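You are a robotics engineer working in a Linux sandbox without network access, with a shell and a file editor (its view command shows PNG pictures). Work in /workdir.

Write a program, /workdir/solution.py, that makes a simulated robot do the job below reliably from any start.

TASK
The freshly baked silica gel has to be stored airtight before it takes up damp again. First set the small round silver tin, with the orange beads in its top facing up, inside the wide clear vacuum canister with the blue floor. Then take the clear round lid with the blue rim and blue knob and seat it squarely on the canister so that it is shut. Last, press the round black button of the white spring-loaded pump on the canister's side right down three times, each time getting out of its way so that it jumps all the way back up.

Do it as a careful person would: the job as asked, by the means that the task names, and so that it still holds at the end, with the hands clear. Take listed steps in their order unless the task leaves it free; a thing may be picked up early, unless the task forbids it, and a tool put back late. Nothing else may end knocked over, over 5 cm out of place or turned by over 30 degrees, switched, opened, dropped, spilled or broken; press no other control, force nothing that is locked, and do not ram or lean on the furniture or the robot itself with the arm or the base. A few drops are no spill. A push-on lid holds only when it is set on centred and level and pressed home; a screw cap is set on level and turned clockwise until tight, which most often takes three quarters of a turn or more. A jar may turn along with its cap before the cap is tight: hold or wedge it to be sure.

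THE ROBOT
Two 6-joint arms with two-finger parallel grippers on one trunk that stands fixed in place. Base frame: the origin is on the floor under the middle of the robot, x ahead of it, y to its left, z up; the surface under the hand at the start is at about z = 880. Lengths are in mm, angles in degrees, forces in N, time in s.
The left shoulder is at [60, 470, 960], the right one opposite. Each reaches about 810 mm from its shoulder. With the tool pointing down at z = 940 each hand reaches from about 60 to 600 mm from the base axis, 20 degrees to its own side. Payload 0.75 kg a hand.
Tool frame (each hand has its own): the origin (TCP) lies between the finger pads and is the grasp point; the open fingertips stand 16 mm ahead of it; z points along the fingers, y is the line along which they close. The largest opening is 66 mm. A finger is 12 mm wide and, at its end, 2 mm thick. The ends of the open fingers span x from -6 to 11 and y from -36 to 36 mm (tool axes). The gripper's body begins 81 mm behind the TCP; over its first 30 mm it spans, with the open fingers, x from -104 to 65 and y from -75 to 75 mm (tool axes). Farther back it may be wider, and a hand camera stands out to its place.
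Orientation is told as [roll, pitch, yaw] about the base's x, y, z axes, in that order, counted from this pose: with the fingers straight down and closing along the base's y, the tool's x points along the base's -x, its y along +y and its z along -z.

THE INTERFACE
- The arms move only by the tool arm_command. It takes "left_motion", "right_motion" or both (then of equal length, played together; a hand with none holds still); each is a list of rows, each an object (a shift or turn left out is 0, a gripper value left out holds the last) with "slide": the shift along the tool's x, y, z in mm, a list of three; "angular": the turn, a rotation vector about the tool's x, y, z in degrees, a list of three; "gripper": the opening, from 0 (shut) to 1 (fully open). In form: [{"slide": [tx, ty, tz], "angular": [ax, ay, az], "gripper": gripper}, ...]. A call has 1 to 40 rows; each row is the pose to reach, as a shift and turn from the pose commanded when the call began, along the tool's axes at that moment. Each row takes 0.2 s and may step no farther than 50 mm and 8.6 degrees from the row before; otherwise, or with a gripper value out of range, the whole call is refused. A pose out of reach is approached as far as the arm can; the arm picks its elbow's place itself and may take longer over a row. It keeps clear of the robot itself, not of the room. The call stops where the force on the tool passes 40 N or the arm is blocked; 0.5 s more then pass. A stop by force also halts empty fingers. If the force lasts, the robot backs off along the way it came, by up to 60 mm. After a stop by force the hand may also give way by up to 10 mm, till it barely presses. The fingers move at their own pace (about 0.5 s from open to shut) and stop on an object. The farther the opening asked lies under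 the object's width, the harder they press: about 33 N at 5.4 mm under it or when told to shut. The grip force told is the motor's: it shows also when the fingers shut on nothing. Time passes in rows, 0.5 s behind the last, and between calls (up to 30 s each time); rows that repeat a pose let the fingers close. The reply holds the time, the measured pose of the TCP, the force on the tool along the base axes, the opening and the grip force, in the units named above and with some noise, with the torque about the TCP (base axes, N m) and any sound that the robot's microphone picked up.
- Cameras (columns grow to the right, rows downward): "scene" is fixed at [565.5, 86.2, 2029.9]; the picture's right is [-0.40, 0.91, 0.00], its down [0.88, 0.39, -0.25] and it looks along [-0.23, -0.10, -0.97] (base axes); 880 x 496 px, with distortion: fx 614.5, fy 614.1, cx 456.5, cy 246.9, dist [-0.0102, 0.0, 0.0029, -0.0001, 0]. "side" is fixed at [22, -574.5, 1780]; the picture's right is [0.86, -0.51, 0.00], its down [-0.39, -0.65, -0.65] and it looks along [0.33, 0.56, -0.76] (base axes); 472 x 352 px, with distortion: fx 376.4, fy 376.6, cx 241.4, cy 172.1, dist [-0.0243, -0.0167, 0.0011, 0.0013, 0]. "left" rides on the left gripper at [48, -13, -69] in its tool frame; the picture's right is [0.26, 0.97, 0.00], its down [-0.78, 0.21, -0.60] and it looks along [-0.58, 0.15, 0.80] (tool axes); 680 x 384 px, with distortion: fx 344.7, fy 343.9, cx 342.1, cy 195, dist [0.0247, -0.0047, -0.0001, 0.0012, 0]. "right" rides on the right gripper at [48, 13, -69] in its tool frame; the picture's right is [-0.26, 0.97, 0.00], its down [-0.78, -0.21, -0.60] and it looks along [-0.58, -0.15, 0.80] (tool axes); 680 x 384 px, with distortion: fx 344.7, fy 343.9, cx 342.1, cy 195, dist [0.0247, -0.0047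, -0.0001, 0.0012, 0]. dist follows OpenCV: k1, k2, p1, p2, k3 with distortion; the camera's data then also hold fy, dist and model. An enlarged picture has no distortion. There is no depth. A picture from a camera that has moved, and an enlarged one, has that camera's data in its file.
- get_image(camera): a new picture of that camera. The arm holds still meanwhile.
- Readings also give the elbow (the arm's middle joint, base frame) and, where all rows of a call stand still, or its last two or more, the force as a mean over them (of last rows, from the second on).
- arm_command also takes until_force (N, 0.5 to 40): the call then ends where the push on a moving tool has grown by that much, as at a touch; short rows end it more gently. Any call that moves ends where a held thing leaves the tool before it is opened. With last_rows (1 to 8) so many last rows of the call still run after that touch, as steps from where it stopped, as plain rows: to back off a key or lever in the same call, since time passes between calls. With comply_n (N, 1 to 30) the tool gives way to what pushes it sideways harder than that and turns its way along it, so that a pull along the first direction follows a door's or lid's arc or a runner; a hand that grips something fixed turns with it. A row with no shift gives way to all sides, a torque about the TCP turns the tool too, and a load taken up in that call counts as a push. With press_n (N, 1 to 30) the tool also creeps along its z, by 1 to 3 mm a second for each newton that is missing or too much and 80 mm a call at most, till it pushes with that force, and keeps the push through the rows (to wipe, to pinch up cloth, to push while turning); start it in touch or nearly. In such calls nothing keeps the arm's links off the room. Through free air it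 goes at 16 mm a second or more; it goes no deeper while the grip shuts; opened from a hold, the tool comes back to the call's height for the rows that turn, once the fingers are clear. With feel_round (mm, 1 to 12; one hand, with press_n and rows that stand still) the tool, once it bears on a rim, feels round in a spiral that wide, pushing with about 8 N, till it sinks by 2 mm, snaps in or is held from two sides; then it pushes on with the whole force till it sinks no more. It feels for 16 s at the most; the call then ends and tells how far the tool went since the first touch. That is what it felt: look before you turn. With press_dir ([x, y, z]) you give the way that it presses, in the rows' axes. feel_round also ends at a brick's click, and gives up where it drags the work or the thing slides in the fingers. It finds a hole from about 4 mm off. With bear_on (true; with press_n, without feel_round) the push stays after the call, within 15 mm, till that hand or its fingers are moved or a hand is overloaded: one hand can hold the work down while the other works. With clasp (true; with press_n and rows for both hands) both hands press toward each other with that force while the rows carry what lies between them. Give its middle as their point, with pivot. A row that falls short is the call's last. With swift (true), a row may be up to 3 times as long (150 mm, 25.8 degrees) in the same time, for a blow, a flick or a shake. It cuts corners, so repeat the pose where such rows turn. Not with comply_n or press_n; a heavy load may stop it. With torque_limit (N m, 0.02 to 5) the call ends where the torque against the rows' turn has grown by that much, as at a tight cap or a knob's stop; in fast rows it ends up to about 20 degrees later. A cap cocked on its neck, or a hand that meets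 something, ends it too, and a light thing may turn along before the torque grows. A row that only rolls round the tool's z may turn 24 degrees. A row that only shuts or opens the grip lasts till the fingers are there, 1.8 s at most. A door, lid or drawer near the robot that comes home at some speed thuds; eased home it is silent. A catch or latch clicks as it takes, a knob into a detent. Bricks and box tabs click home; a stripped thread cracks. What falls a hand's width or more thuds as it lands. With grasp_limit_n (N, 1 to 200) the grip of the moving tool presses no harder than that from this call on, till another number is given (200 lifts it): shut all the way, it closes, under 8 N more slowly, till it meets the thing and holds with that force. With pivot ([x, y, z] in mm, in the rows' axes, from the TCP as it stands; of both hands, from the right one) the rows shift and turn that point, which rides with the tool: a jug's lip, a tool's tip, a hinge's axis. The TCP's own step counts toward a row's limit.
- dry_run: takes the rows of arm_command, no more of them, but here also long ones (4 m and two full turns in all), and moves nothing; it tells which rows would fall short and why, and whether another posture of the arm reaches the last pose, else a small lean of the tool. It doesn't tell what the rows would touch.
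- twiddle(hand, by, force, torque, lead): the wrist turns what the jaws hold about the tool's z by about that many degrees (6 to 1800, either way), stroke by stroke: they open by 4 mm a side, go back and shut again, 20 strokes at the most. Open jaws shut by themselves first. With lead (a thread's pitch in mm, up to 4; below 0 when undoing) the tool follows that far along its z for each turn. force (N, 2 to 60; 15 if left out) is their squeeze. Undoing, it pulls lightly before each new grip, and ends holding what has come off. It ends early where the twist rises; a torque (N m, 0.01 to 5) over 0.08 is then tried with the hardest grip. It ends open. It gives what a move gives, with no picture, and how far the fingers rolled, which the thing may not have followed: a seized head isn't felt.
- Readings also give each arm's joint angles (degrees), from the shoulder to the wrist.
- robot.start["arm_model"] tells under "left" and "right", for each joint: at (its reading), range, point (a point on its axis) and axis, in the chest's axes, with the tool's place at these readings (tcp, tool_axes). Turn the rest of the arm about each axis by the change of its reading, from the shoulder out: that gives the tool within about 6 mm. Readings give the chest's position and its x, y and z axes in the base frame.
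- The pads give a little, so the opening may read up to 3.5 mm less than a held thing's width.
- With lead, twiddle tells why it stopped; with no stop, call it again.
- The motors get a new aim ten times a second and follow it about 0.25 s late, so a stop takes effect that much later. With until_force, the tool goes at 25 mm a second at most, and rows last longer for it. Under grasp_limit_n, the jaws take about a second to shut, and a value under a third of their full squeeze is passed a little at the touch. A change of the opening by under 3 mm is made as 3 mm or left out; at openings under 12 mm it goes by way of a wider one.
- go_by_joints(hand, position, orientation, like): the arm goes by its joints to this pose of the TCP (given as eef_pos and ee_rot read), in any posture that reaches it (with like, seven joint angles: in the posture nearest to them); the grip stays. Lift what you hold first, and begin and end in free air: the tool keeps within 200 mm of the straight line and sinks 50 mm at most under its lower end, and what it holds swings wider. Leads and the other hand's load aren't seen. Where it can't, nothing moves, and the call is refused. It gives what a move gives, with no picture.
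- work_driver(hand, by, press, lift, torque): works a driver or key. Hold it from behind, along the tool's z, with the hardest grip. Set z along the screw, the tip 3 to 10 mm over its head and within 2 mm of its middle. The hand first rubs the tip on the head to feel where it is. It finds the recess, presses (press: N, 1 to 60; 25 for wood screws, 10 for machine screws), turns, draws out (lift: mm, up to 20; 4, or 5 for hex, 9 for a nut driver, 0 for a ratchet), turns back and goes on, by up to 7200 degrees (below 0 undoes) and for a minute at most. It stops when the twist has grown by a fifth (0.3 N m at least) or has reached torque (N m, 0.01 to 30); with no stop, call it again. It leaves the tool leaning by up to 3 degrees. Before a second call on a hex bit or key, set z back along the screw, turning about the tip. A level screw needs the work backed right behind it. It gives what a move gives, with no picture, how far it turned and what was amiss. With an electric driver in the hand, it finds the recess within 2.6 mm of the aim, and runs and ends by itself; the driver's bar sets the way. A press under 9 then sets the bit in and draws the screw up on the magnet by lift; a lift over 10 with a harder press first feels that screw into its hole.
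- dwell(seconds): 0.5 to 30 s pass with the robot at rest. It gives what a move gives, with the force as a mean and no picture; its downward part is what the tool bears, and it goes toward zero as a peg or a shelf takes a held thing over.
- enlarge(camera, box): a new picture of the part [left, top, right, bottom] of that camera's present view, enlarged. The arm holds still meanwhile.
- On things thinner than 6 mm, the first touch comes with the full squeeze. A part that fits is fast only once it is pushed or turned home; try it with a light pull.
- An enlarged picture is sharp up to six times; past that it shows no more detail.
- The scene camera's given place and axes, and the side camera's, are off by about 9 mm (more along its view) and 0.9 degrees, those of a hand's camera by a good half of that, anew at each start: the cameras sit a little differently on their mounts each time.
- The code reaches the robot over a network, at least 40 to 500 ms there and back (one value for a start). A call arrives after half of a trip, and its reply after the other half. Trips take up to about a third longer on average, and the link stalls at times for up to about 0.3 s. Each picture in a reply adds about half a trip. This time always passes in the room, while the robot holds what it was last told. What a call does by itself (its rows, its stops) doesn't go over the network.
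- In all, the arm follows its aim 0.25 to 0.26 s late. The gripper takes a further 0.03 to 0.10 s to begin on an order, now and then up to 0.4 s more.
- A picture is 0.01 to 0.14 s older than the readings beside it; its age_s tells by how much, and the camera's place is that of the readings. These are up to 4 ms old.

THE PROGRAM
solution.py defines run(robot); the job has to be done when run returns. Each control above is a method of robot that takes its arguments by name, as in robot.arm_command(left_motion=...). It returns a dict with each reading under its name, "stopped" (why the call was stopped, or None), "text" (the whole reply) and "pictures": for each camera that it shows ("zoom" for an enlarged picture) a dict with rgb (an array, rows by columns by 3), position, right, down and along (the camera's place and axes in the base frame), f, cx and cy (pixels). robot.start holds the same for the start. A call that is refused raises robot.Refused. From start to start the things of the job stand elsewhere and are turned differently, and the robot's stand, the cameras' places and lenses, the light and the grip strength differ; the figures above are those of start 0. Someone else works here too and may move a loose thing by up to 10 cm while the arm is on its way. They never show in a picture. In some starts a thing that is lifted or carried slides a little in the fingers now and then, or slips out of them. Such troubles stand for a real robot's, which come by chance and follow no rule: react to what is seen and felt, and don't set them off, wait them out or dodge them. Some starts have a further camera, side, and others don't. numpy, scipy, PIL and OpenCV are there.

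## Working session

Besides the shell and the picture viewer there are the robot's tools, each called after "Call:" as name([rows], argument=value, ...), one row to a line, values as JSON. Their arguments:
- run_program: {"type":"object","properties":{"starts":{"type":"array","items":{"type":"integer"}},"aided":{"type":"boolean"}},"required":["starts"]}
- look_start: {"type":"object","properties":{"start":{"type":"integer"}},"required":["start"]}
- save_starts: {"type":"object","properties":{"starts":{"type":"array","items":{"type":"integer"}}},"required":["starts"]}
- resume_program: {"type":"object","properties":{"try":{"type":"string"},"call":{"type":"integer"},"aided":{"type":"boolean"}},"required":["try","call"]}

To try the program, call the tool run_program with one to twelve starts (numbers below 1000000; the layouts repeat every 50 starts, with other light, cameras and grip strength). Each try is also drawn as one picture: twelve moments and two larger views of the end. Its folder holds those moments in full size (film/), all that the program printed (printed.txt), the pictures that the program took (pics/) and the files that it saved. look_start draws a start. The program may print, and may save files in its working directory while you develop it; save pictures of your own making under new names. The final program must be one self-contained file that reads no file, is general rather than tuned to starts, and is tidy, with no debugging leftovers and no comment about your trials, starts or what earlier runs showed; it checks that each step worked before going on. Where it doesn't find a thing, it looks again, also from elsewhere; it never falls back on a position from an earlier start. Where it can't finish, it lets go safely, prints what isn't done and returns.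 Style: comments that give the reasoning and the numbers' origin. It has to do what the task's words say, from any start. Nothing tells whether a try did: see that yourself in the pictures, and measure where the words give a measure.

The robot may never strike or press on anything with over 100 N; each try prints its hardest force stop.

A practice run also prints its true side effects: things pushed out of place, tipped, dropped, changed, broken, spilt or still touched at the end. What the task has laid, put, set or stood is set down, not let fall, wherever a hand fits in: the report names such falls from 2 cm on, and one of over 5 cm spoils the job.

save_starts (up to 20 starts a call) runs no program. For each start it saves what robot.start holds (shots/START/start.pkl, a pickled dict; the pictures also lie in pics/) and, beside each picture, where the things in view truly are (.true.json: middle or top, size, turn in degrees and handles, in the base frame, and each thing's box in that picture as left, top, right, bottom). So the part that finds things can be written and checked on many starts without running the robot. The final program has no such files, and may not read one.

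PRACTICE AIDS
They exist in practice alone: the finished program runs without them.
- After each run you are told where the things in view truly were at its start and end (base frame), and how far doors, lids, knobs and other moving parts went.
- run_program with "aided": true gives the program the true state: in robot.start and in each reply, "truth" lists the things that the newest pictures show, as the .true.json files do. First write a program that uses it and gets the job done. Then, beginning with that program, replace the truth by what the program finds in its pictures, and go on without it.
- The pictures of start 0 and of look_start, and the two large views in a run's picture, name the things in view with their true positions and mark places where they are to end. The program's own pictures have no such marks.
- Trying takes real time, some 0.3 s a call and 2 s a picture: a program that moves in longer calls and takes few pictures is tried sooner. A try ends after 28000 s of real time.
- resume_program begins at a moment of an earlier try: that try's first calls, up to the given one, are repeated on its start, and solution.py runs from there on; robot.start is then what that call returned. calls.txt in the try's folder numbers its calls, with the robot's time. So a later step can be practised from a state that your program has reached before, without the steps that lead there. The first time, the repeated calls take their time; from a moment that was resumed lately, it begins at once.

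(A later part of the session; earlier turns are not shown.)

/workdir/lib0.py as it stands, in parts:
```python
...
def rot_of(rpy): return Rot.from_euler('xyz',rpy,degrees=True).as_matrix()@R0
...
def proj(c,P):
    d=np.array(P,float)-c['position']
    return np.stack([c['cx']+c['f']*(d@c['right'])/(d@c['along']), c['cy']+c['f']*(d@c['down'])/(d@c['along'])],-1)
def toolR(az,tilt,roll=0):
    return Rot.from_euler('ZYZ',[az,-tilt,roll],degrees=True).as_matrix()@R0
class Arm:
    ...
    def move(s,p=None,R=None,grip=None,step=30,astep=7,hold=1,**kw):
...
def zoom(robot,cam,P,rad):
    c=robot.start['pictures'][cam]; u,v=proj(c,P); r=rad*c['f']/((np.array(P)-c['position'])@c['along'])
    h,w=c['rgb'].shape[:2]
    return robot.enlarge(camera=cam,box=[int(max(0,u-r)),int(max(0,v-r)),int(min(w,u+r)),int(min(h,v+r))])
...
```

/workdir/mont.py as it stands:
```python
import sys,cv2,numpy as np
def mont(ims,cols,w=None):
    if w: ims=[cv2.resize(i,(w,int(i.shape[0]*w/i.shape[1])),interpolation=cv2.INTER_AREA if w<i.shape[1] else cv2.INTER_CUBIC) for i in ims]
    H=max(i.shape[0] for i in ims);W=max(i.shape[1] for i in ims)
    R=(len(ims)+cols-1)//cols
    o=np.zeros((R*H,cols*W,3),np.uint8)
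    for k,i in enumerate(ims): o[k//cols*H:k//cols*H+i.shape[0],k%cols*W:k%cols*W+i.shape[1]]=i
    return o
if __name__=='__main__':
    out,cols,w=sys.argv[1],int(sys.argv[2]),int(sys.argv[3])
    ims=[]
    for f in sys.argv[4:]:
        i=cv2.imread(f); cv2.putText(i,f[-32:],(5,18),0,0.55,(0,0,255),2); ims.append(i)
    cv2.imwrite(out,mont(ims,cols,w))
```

```bash
cd /workdir; cat > exp.py <<'E'
def run(robot):
    A=Arm(robot,'right')
    p=np.array([480,-60,1150.])
    A.move(p,toolR(45,50,0)); print(A.r['text'])
    A.move(p+[40,40,50],toolR(45,70,0)); print(A.r['text'])
    out=[]
    p=p+[40,40,50]
    for roll,g in ((0,1),(90,1),(90,0),(160,0),(160,1),(-90,1)):
        if roll==-90: A.move(p,toolR(45,70,40))
        A.move(p,toolR(45,70,roll),grip=g,hold=4)
        r=zoom(robot,'scene',p-A.R[:,2]*100,130); out.append((A.r,r))
        out.append((A.r,robot.get_image(camera='right')))
    print(r['text'], list(r), list(out[-1][1]), out[-1][1]['text'])
    pickle.dump(out,open('out.pkl','wb'))
E
cat lib0.py exp.py > solution.py
```

```text
(no output)
```

Call:
run_program(starts=[0], aided=true)

```text
start 0: the program ran to its end; ended at 33 s after 21 calls; force stops 0; side effects: none; picture: runs/005_start0/film.png
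truly, at the start (base frame, mm): silica gel tin middle [356.0, -266.0, 891.0], turned 155.0 degrees; vacuum canister inside top [490.0, 60.0, 886.0], turned 0.0 degrees; canister lid middle [450.0, 350.0, 898.0], turned 90.0 degrees; vacuum canister middle [490.0, 37.0, 922.0], turned 0.0 degrees; vacuum pump middle [440.0, -90.0, 1014.0], slid to -0.0 (shut 0.0, open 45.0); glue dauber middle [610.0, -480.0, 928.0], turned -90.0 degrees; filament spool middle [710.0, -499.0, 1169.0], turned -180.0 degrees; spiral vase middle [620.0, -350.0, 940.0], turned -43.0 degrees; star knob middle [618.0, 502.0, 897.0], turned 68.0 degrees; star knob middle [620.0, 441.0, 897.0], turned 36.0 degrees; star knob middle [619.0, 377.0, 897.0], turned 31.0 degrees; glue tin middle [610.0, -570.0, 885.0], turned 90.0 degrees; parts tray middle [650.0, 440.0, 889.0], turned -90.0 degrees; plate sponge middle [605.0, 670.0, 894.0]
truly, at the end (base frame, mm): silica gel tin middle [356.0, -266.0, 891.0], turned 155.0 degrees; vacuum canister inside top [490.0, 60.0, 886.0], turned 0.0 degrees; canister lid middle [450.0, 350.0, 898.0], turned 90.0 degrees; vacuum canister middle [490.0, 37.0, 922.0], turned 0.0 degrees; vacuum pump middle [440.0, -90.0, 1014.0], slid to -0.0 (shut 0.0, open 45.0); air valve middle [545.0, -90.0, 922.0], slid to -0.0 (shut 0.0, open 2.0); printed gear middle [623.0, -108.0, 893.0], turned 162.0 degrees; printed gear middle [623.0, -170.0, 893.0], turned 75.0 degrees; printed gear middle [688.0, -109.0, 893.0], turned 28.0 degrees; parts tray middle [655.0, -170.0, 889.0], turned -90.0 degrees; printed gear middle [687.0, -170.0, 893.0], turned -78.0 degrees; printed gear middle [623.0, -232.0, 893.0], turned -35.0 degrees; star knob middle [618.0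, 502.0, 897.0], turned 68.0 degrees; star knob middle [620.0, 441.0, 897.0], turned 36.0 degrees; printed gear middle [686.0, -235.0, 893.0], turned 105.0 degrees; belt pulley middle [610.0, 250.0, 889.0], turned -79.0 degrees
truly, parts that move: vacuum pump slides from 0 (shut) to 45 (open) mm: -0 at the start, -0 to -0 on the way, -0 at the end; air valve slides from 0 (shut) to 2 (open) mm: -0 at the start, -0 to -0 on the way, -0 at the end; assembly bench drawer three slides from 0 (shut) to 380 (open) mm: 0 at the start, 0 to 0 on the way, 0 at the end
5, 0.0]
left_wrist_force: [0.8, -2.2, 0.4]
left_ft_torque: [0.03, -0.02, 0.02]
left_width: 66.0
left_grasp_force: 0.0
left_joint angles: [0.1, -19.3, 0.0, 90.9, 0.1, 108.9, 0.1]
left_elbow: [17.0, 469.9, 1262.9]
right_eef_pos: [480.5, -63.4, 1145.0]
right_ee_rot: [-0.4, -48.9, 45.1]
right_wrist_force: [-12.6, -12.7, -8.7]
right_ft_torque: [-0.27, 0.31, 0.0]
right_width: 66.0
right_grasp_force: 0.0
right_joint angles: [43.8, 15.5, 0.0, 66.3, 0.7, 49.3, -1.3]
right_elbow: [159.1, -374.9, 1232.8]
right joints allow a turn about the tool's z of: [170.0, -170.0]
chest position: [-0.1, 0.0, 960.1]
chest axes: [[1.0, 0.0, 0.0], [0.0, 1.0, 0.0], [0.0, 0.0, 1.0]]
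right -> [ 520.  -20. 1200.] at [ 519.1  -18.4 1199.9] rot err [-0.2 -0.3 -0. ] F [-8.7 -8.4 -2.6] w 66.0 0.0 None
time: 5.7
left_eef_pos: [300.2, 469.5, 1157.6]
left_ee_rot: [-0.1, 0.5, 0.1]
left_wrist_force: [0.8, -1.1, 1.6]
left_ft_torque: [0.07, 0.0, 0.04]
left_width: 66.0
left_grasp_force: 0.0
left_joint angles: [0.1, -19.3, 0.0, 90.9, 0.1, 108.9, 0.1]
left_elbow: [17.0, 469.9, 1262.9]
right_eef_pos: [519.1, -18.4, 1199.9]
right_ee_rot: [-1.0, -70.1, 45.9]
right_wrist_force: [-8.7, -8.4, -2.6]
right_ft_torque: [-0.36, 0.26, 0.0]
right_width: 66.0
right_grasp_force: 0.0
right_joint angles: [44.4, 20.3, 0.0, 60.6, 1.0, 29.0, -1.5]
right_elbow: [174.0, -357.8, 1221.0]
right joints allow a turn about the tool's z of: [170.0, -170.0]
chest position: [-0.1, 0.0, 960.1]
chest axes: [[1.0, 0.0, 0.0], [0.0, 1.0, 0.0], [0.0, 0.0, 1.0]]
right -> [ 520.  -20. 1200.] at [ 518.5  -17.6 1200.6] rot err [ 0.5 -0.1  0.2] F [-8.3 -5.5 -2.3] w 66.0 0.0 None
right -> [ 520.  -20. 1200.] at [ 520.6  -19.7 1200.9] rot err [-0.4  0.1  0.2] F [-10.2 -10.3  -6. ] w 66.0 0.0 None
right -> [ 520.  -20. 1200.] at [ 521.9  -19.9 1201.8] rot err [ 0.3 -0.1 -0.2] F [1.5 1.7 4.6] w 0.0 23.6 None
right -> [ 520.  -20. 1200.] at [ 521.3  -19.3 1193.1] rot err [-0.2  0.5 -0.1] F [10.6  8.5  7.6] w 0.0 23.5 None
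right -> [ 520.  -20. 1200.] at [ 520.4  -18.9 1192.4] rot err [-0.7  0.3 -0.1] F [-4.9 -7.2 -8. ] w 66.0 0.1 None
right -> [ 520.  -20. 1200.] at [ 521.5  -20.3 1197.5] rot err [-0.2  0.1 -0. ] F [-4.1 -4.9 -7.8] w 66.0 0.0 None
right -> [ 520.  -20. 1200.] at [ 519.1  -18.1 1200.9] rot err [ 0.1 -0.1  0.3] F [9.7 8.2 3.7] w 66.0 0.0 None
2.53 times; it has an f, cx and cy of its own ['stopped', 'text', '2.53 times; it has an f, cx and cy of its own', 'truth', 'pictures'] ['stopped', 'text', 'taken', 'truth', 'pictures'] taken
```

```bash
cd /workdir; ls runs/005_start0; python3 mont.py v/a.png 2 880 runs/005_start0/pics/*zoom*.png;  python3 mont.py v/b.png 2 680 runs/005_start0/pics/0*[1-9]_right.png
```

```text
calls.txt
film
film.png
out.pkl
pics
printed.txt
solution.py
```

View /workdir/v/a.png

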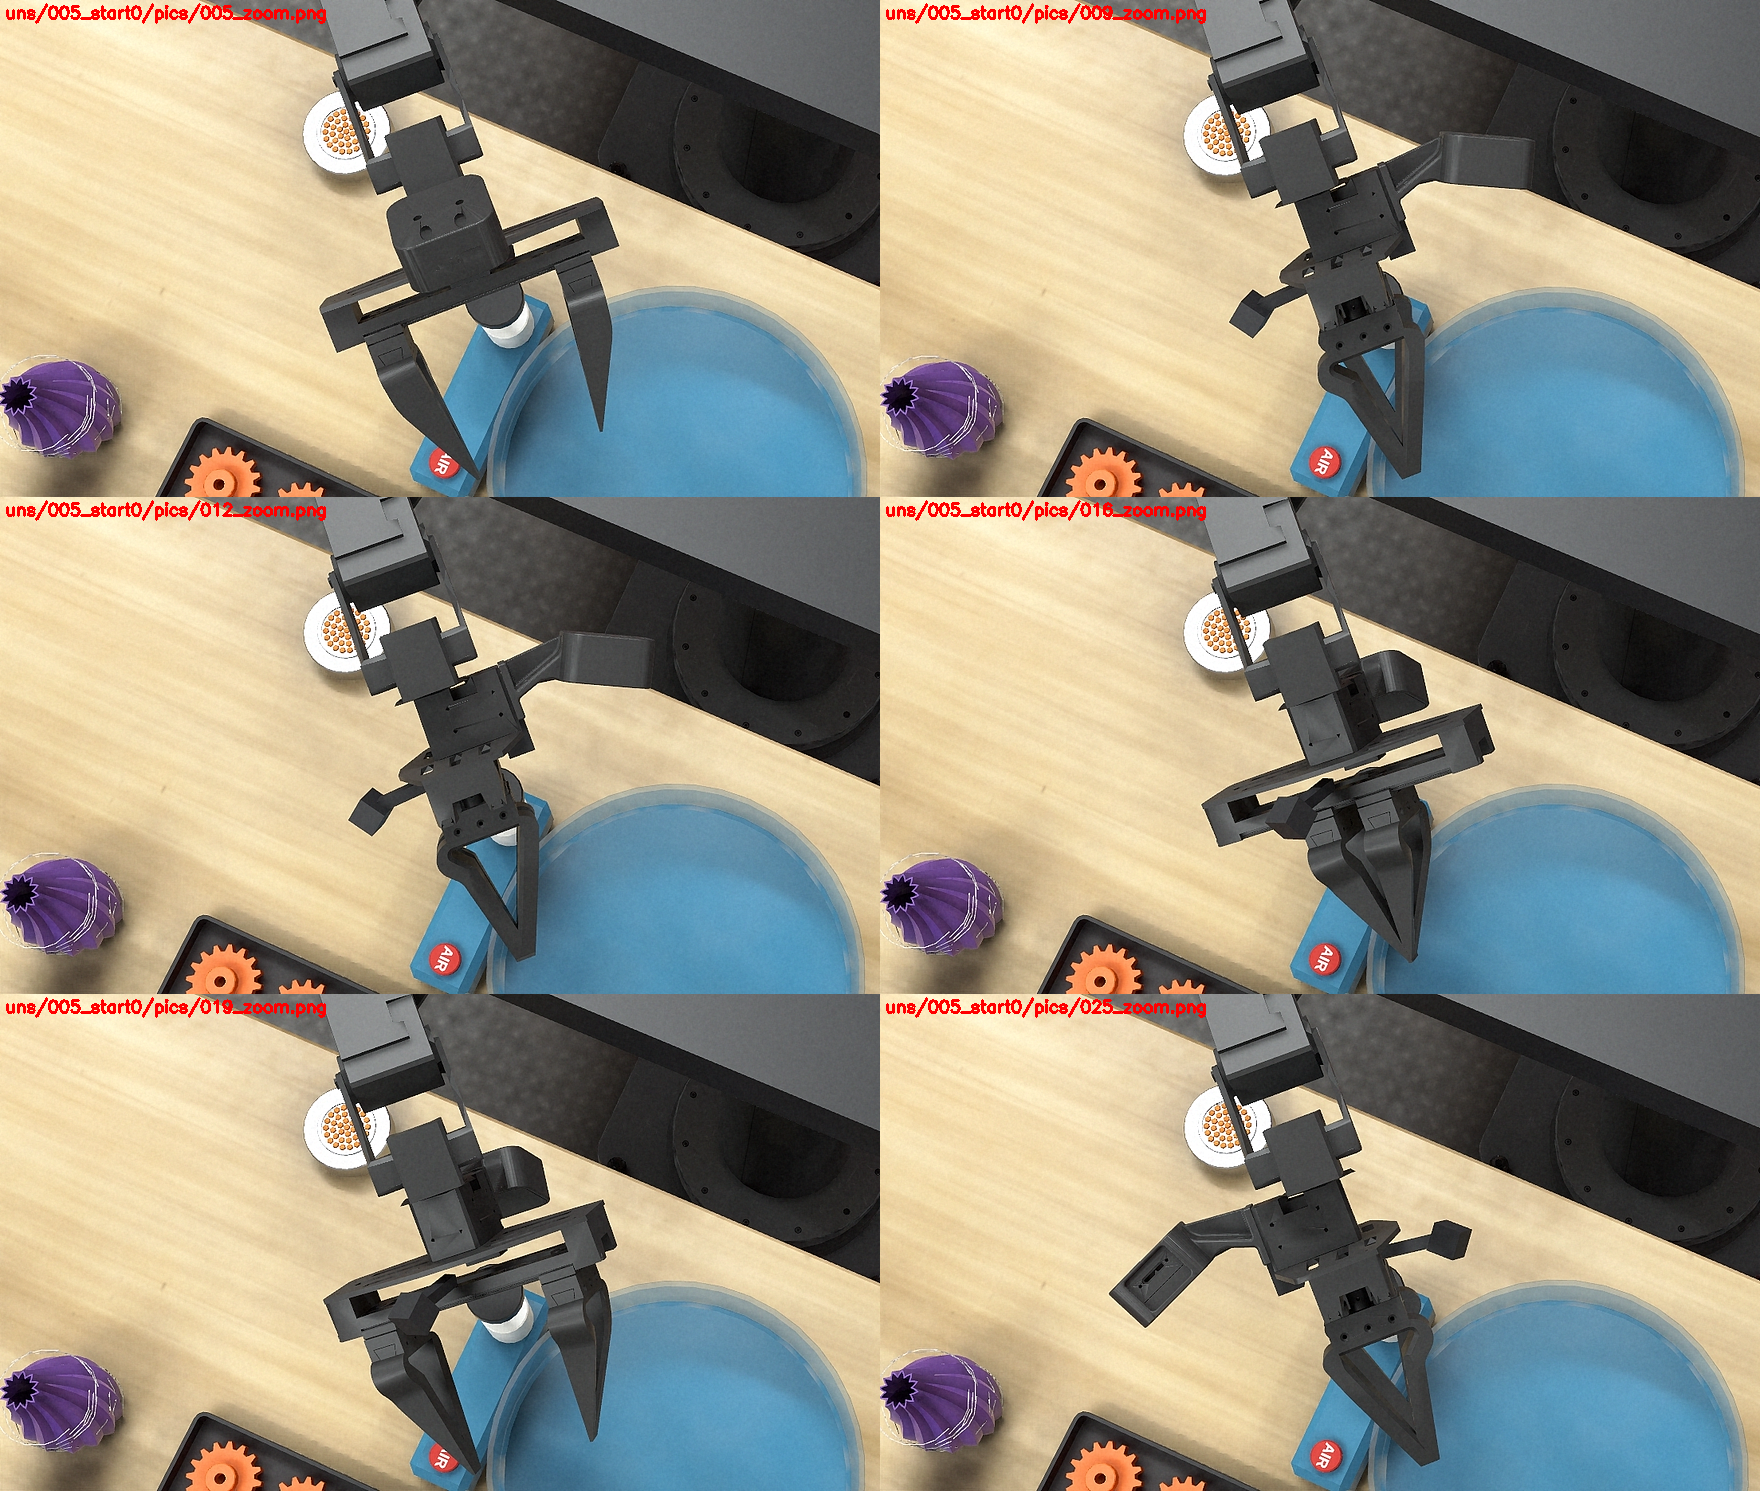

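View /workdir/v/b.png

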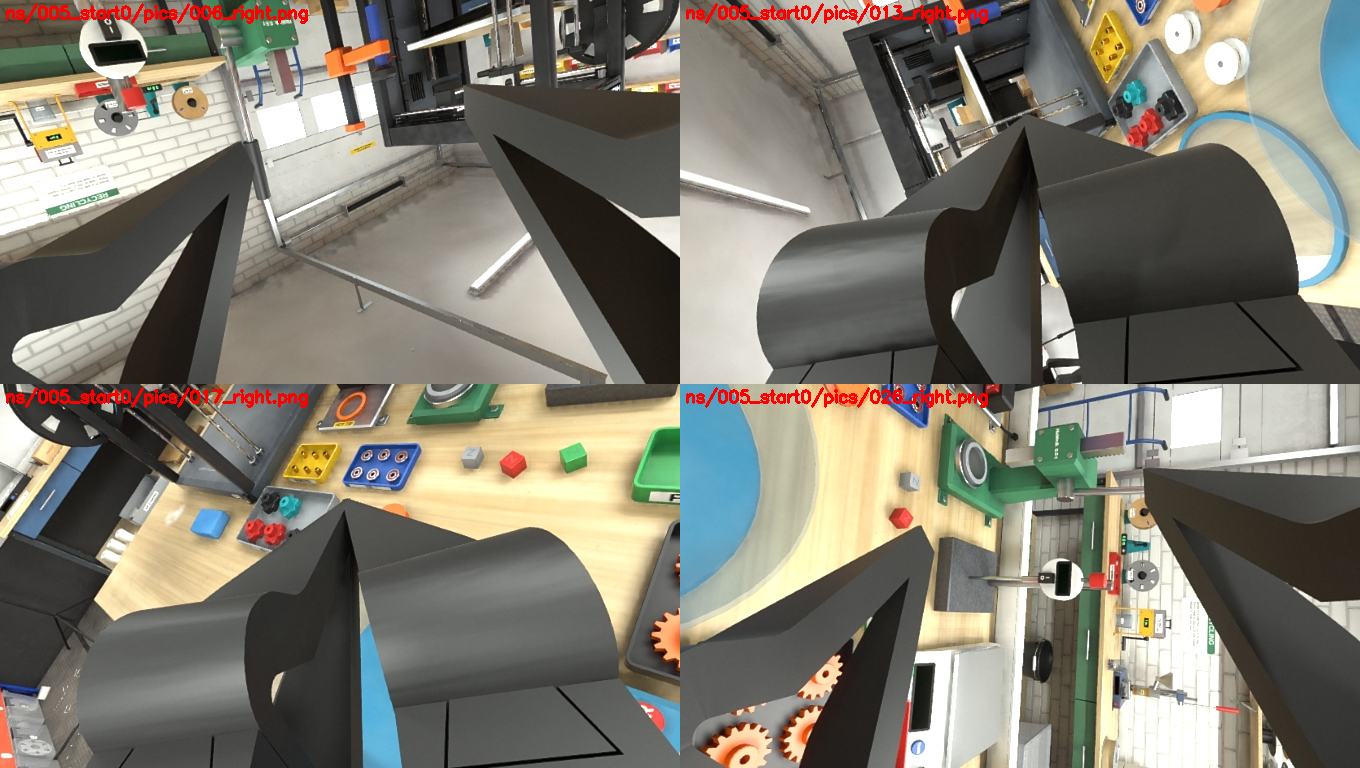

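```bash
cd /workdir; cat > g1.py <<'E'
from lib0 import *
from mont import mont
out=pickle.load(open('runs/005_start0/out.pkl','rb'))
ims=[]
for k,plane in ((2,'xz'),(10,'xz'),(0,'yz')):
    r,z=out[k]; c=z['pictures']['zoom']; p=np.array(r['right_eef_pos']); R=rot_of(r['right_ee_rot'])
    s=3.5
    a,b=np.meshgrid(np.arange(-130,110,1/s),np.arange(-240,50,1/s))
    P=np.stack([a,0*a,b],-1) if plane=='xz' else np.stack([0*a,a,b],-1)
    uv=proj(c,p+P@R.T).astype(np.float32)
    im=cv2.remap(c['rgb'][...,::-1].copy(),uv[...,0],uv[...,1],cv2.INTER_CUBIC)
    im=(255*(im/255.)**0.6).astype(np.uint8)
    for x in range(-120,110,20):
        cv2.line(im,(int((x+130)*s),0),(int((x+130)*s),2000),(0,0,255) if x==0 else (0,255,255),1); cv2.putText(im,str(x),(int((x+130)*s),12),0,.45,(0,0,255),1)
    for y in range(-240,50,20):
        cv2.line(im,(0,int((y+240)*s)),(2000,int((y+240)*s)),(0,0,255) if y==0 else (0,255,255),1); cv2.putText(im,str(y),(0,int((y+240)*s)),0,.45,(0,0,255),1)
    ims.append(im)
cv2.imwrite('v/a.png',mont(ims,3,660))
E
python3 g1.py
```

```text
(no output)
```

View /workdir/v/a.png

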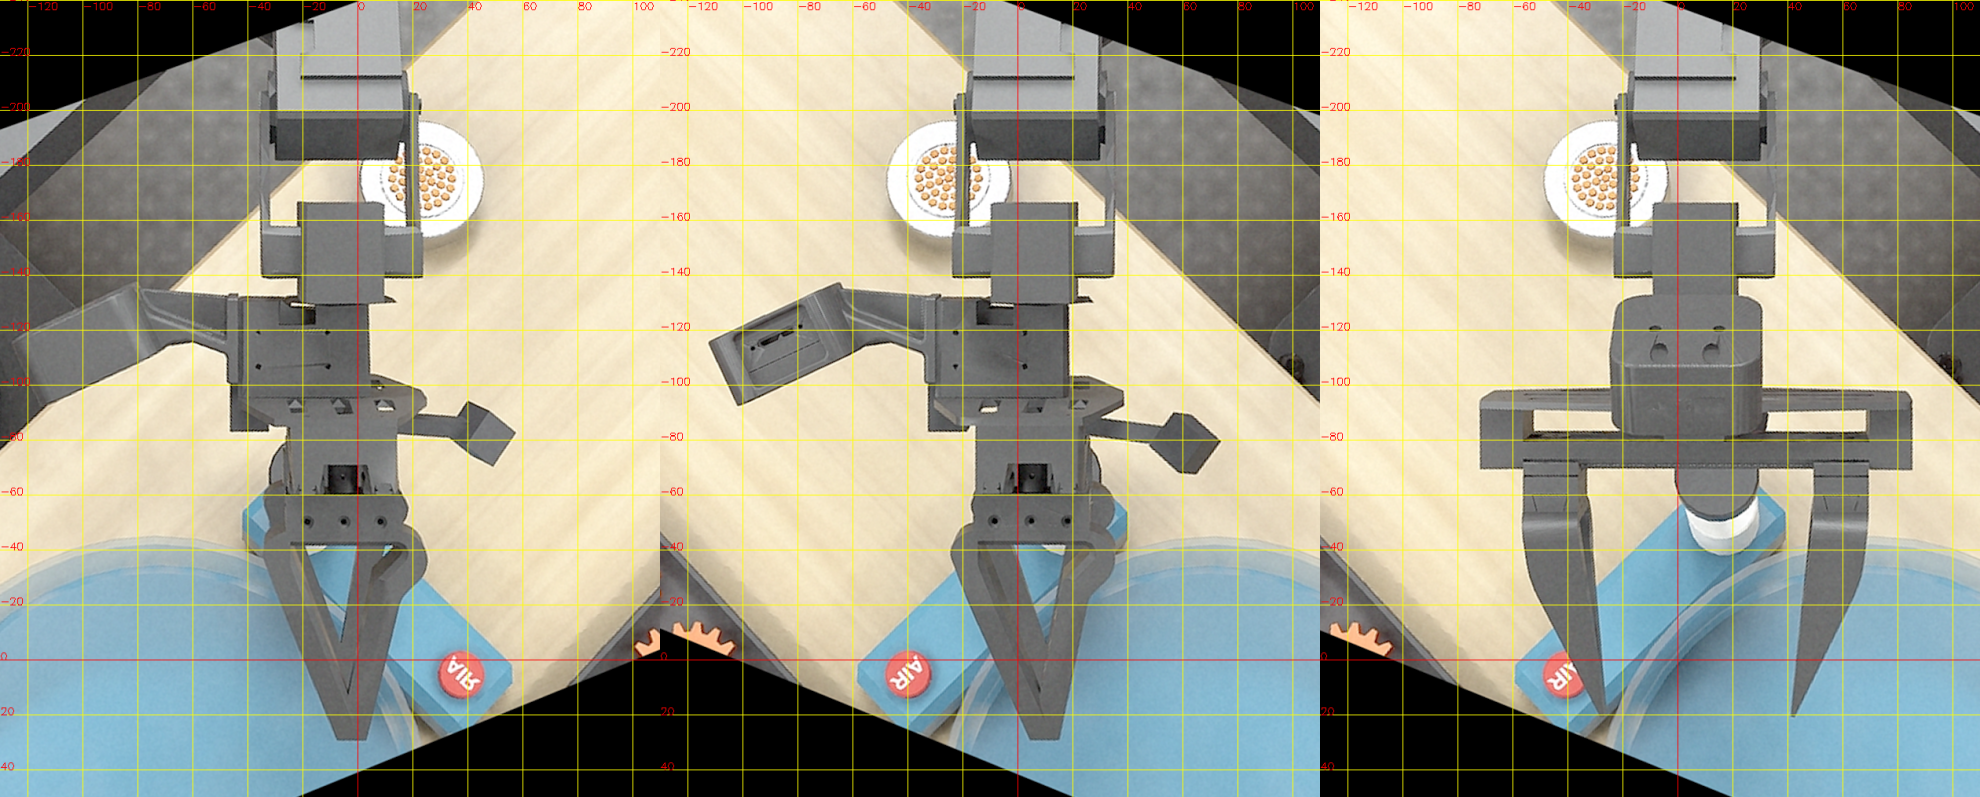

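```bash
cd /workdir; cat > exp.py <<'E'
def run(robot):
    A=Arm(robot,'right'); L=Arm(robot,'left')
    out=[]
    def shot(a,boxes=()):
        out.append((a.r,robot.get_image(camera=a.side)))
        for b in boxes: out.append((a.r,robot.enlarge(camera=a.side,box=b)))
    L.move([330,400,1050],toolR(-15,10,0)); shot(L)
    L.move([300,410,915],toolR(-20,40,0)); shot(L,[[150,0,490,192]])
    L.move([380,300,1080],toolR(-50,15,0)); shot(L)
    L.move([380,230,1000],toolR(-45,35,0)); shot(L,[[150,0,490,192]])
    L.move([380,300,1150],toolR(-50,15,0)); shot(L)
    L.move([300,470,1150],toolR(0,0,0))
    A.move([330,-290,1000],toolR(35,0,0)); shot(A)
    A.move([310,-305,920],toolR(35,30,0)); shot(A,[[200,0,540,192]])
    A.move([380,-290,1020],toolR(60,25,0)); shot(A,[[200,0,540,192]])
    A.move([380,-250,1150],toolR(50,0,0)); shot(A)
    pickle.dump(out,open('out.pkl','wb'))
E
cat lib0.py exp.py > solution.py
```

```text
(no output)
```

Call:
run_program(starts=[0], aided=true)

```text
start 0: the program ran to its end; ended at 26 s after 23 calls; force stops 0; side effects: none; picture: runs/006_start0/film.png
truly, at the start (base frame, mm): silica gel tin middle [356.0, -266.0, 891.0], turned 155.0 degrees; vacuum canister inside top [490.0, 60.0, 886.0], turned 0.0 degrees; canister lid middle [450.0, 350.0, 898.0], turned 90.0 degrees; vacuum canister middle [490.0, 37.0, 922.0], turned 0.0 degrees; vacuum pump middle [440.0, -90.0, 1014.0], slid to -0.0 (shut 0.0, open 45.0); glue dauber middle [610.0, -480.0, 928.0], turned -90.0 degrees; filament spool middle [710.0, -499.0, 1169.0], turned -180.0 degrees; spiral vase middle [620.0, -350.0, 940.0], turned -43.0 degrees; star knob middle [618.0, 502.0, 897.0], turned 68.0 degrees; star knob middle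 [620.0, 441.0, 897.0], turned 36.0 degrees; star knob middle [619.0, 377.0, 897.0], turned 31.0 degrees; glue tin middle [610.0, -570.0, 885.0], turned 90.0 degrees; parts tray middle [650.0, 440.0, 889.0], turned -90.0 degrees; plate sponge middle [605.0, 670.0, 894.0]
truly, at the end (base frame, mm): silica gel tin middle [356.0, -266.0, 891.0], turned 155.0 degrees; vacuum canister inside top [490.0, 60.0, 886.0], turned 0.0 degrees; canister lid middle [450.0, 350.0, 898.0], turned 90.0 degrees; vacuum canister middle [490.0, 37.0, 922.0], turned 0.0 degrees; vacuum pump middle [440.0, -90.0, 1014.0], slid to -0.0 (shut 0.0, open 45.0); air valve middle [545.0, -90.0, 922.0], slid to -0.0 (shut 0.0, open 2.0); spiral vase middle [620.0, -350.0, 940.0], turned -43.0 degrees; printed gear middle [623.0, -232.0, 893.0], turned -35.0 degrees; printed gear middle [623.0, -170.0, 893.0], turned 75.0 degrees; printed gear middle [623.0, -108.0, 893.0], turned 162.0 degrees; parts tray middle [655.0, -170.0, 889.0], turned -90.0 degrees; glue dauber middle [610.0, -480.0, 928.0], turned -90.0 degrees; printed gear middle [686.0, -235.0, 893.0], turned 105.0 degrees; star knob middle [618.0, 502.0, 897.0], turned 68.0 degrees; star knob middle [620.0, 441.0, 897.0], turned 36.0 degrees; assembly bench drawer three middle [485.0, -184.0, 764.0], slid to 0.0 (shut 0.0, open 380.0)
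truly, parts that move: vacuum pump slides from 0 (shut) to 45 (open) mm: -0 at the start, -0 to -0 on the way, -0 at the end; assembly bench drawer two slides from 0 (shut) to 380 (open) mm: 0 at the start, 0 to 0 on the way, 0 at the end; printer twenty-one power switch turns from -9 (shut) to 9 (open) degrees: 9 at the start, 9 to 9 on the way, 9 at the end; air valve slides from 0 (shut) to 2 (open) mm: -0 at the start, -0 to -0 on the way, -0 at the end; assembly bench drawer three slides from 0 (shut) to 380 (open) mm: 0 at the start, 0 to 0 on the way, 0 at the end
left -> [ 330.  400. 1050.] at [ 331.3  400.4 1048.4] rot err [0.4 0.7 0.1] F [10.6 -2.1  6.2] w 66.0 0.1 None
left -> [300. 410. 915.] at [300.6 406.8 914.8] rot err [-0.4 -0.1 -0.6] F [11.8 -4.3  1.5] w 66.0 0.1 None
left -> [ 380.  300. 1080.] at [ 375.6  302.4 1082.2] rot err [ 0.2 -0.7  0.8] F [-11.1   5.3  -9.9] w 66.0 0.0 None
left -> [ 380.  230. 1000.] at [382.3 230.3 999.8] rot err [ 0.2 -0.1 -0.1] F [ 4.9 -0.7  4.9] w 66.0 0.1 None
left -> [ 380.  300. 1150.] at [ 379.4  301.2 1152.3] rot err [-0.2  0.2 -0.4] F [-12.5   4.9 -12.1] w 66.0 0.2 None
left -> [ 300.  470. 1150.] at [ 304.6  468.3 1146.3] rot err [-0.3  0.4 -0.1] F [11.9 -1.8  7. ] w 66.0 0.0 None
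right -> [ 330. -290. 1000.] at [ 331.7 -291.6 1000.4] rot err [ 0.1 -0.4 -0.4] F [1.3 0.4 7.4] w 66.0 0.1 None
right -> [ 310. -305.  920.] at [ 308.2 -303.   916. ] rot err [-1.   1.4  0.5] F [9.8 8.5 0.3] w 66.0 0.0 None
right -> [ 380. -290. 1020.] at [ 376.6 -296.3 1023. ] rot err [ 0.6 -0.9 -0.4] F [-11.8  -3.   -6.5] w 66.0 0.2 None
right -> [ 380. -250. 1150.] at [ 381.1 -246.2 1153.7] rot err [-0.1 -0.1  0.3] F [-14.8 -11.  -15.7] w 66.0 0.0 None
```

```bash
cd /workdir; d=$(ls -d runs/* | tail -1); ls $d/pics/*.png; python3 mont.py v/a.png 3 660 $(ls $d/pics/*.png | grep -v /000_)
```

```text
runs/006_start0/pics/000_left.png
runs/006_start0/pics/000_right.png
runs/006_start0/pics/000_scene.png
runs/006_start0/pics/000_side.png
runs/006_start0/pics/002_left.png
runs/006_start0/pics/004_left.png
runs/006_start0/pics/005_zoom.png
runs/006_start0/pics/008_left.png
runs/006_start0/pics/010_left.png
runs/006_start0/pics/011_zoom.png
runs/006_start0/pics/013_left.png
runs/006_start0/pics/018_right.png
runs/006_start0/pics/020_right.png
runs/006_start0/pics/021_zoom.png
runs/006_start0/pics/023_right.png
runs/006_start0/pics/025_zoom.png
runs/006_start0/pics/027_right.png
```

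View /workdir/v/a.png

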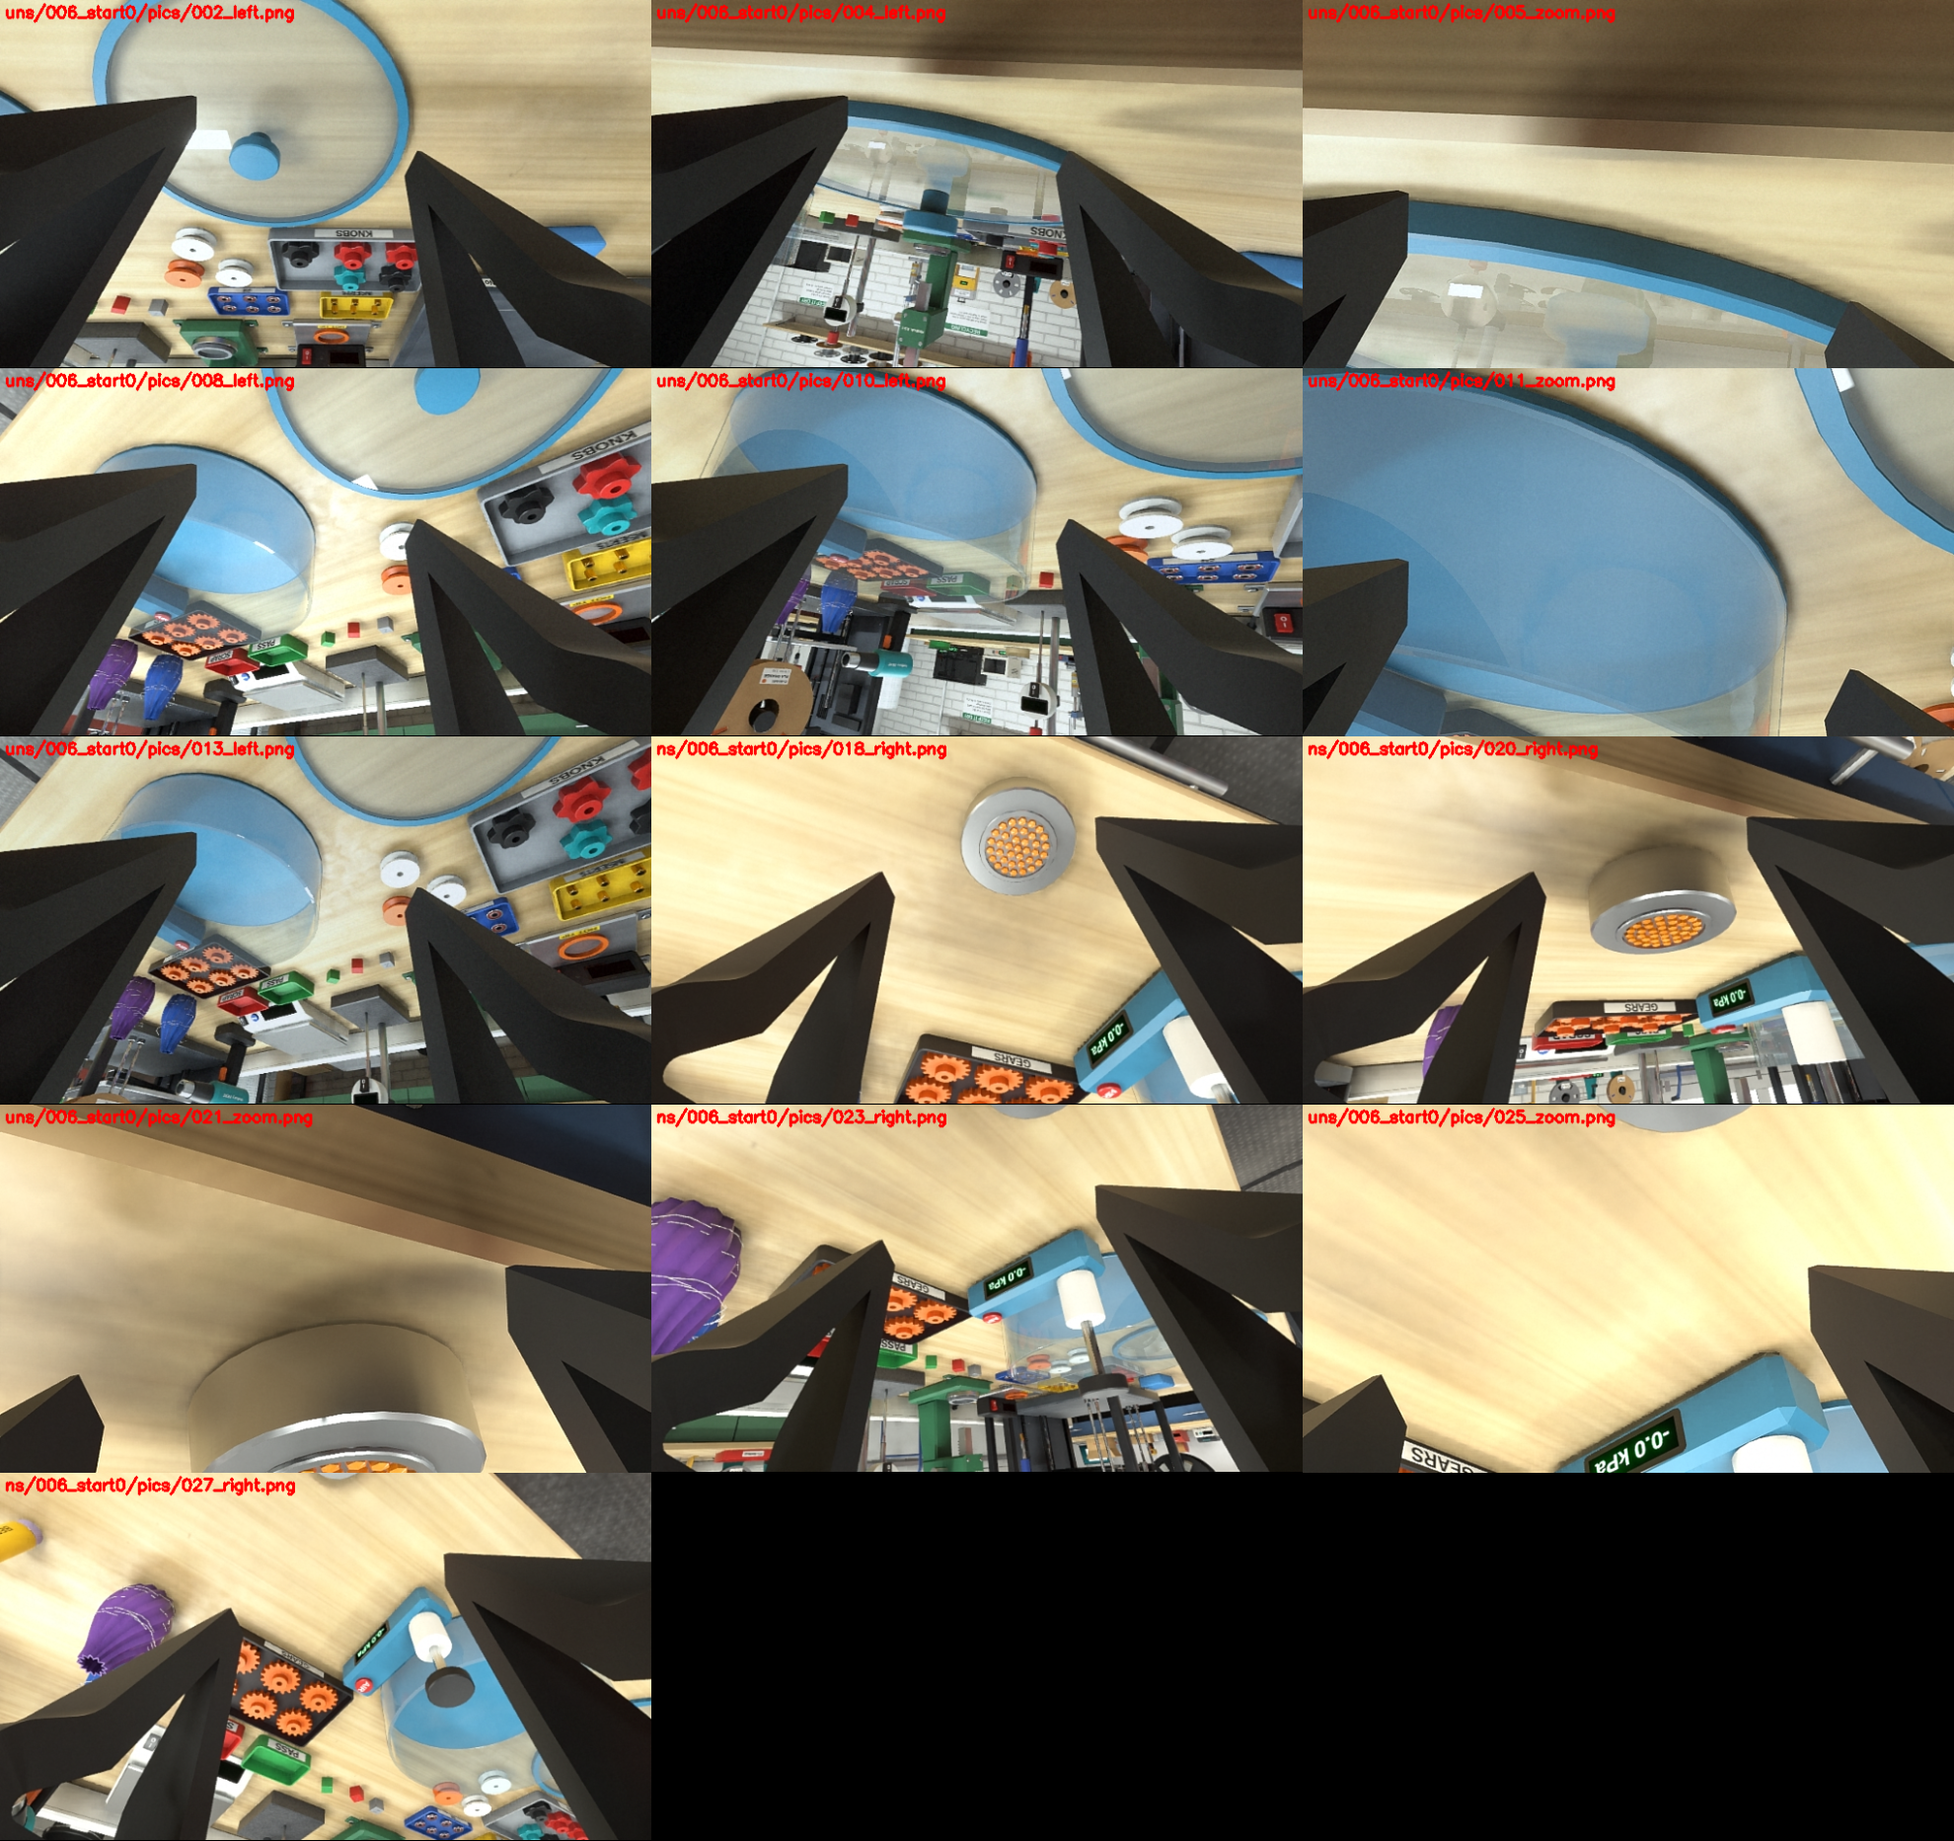

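```bash
cd /workdir; python3 mont.py v/a.png 4 480 shots/{1,2,3,4,5,6,7,8,9,10,11,12}/pics/000_right.png shots/{1,2,3,4,5,6,7,8}/pics/000_left.png; python3 - <<'E'
import cv2,numpy as np
from mont import mont
ims=[]
for side in ('right','left'):
    m=np.mean([cv2.imread(f'shots/{s}/pics/000_{side}.png') for s in range(40)],0).astype(np.uint8)
    ims.append(m)
cv2.imwrite('v/b.png',mont(ims,2))
E
```

```text
(no output)
```

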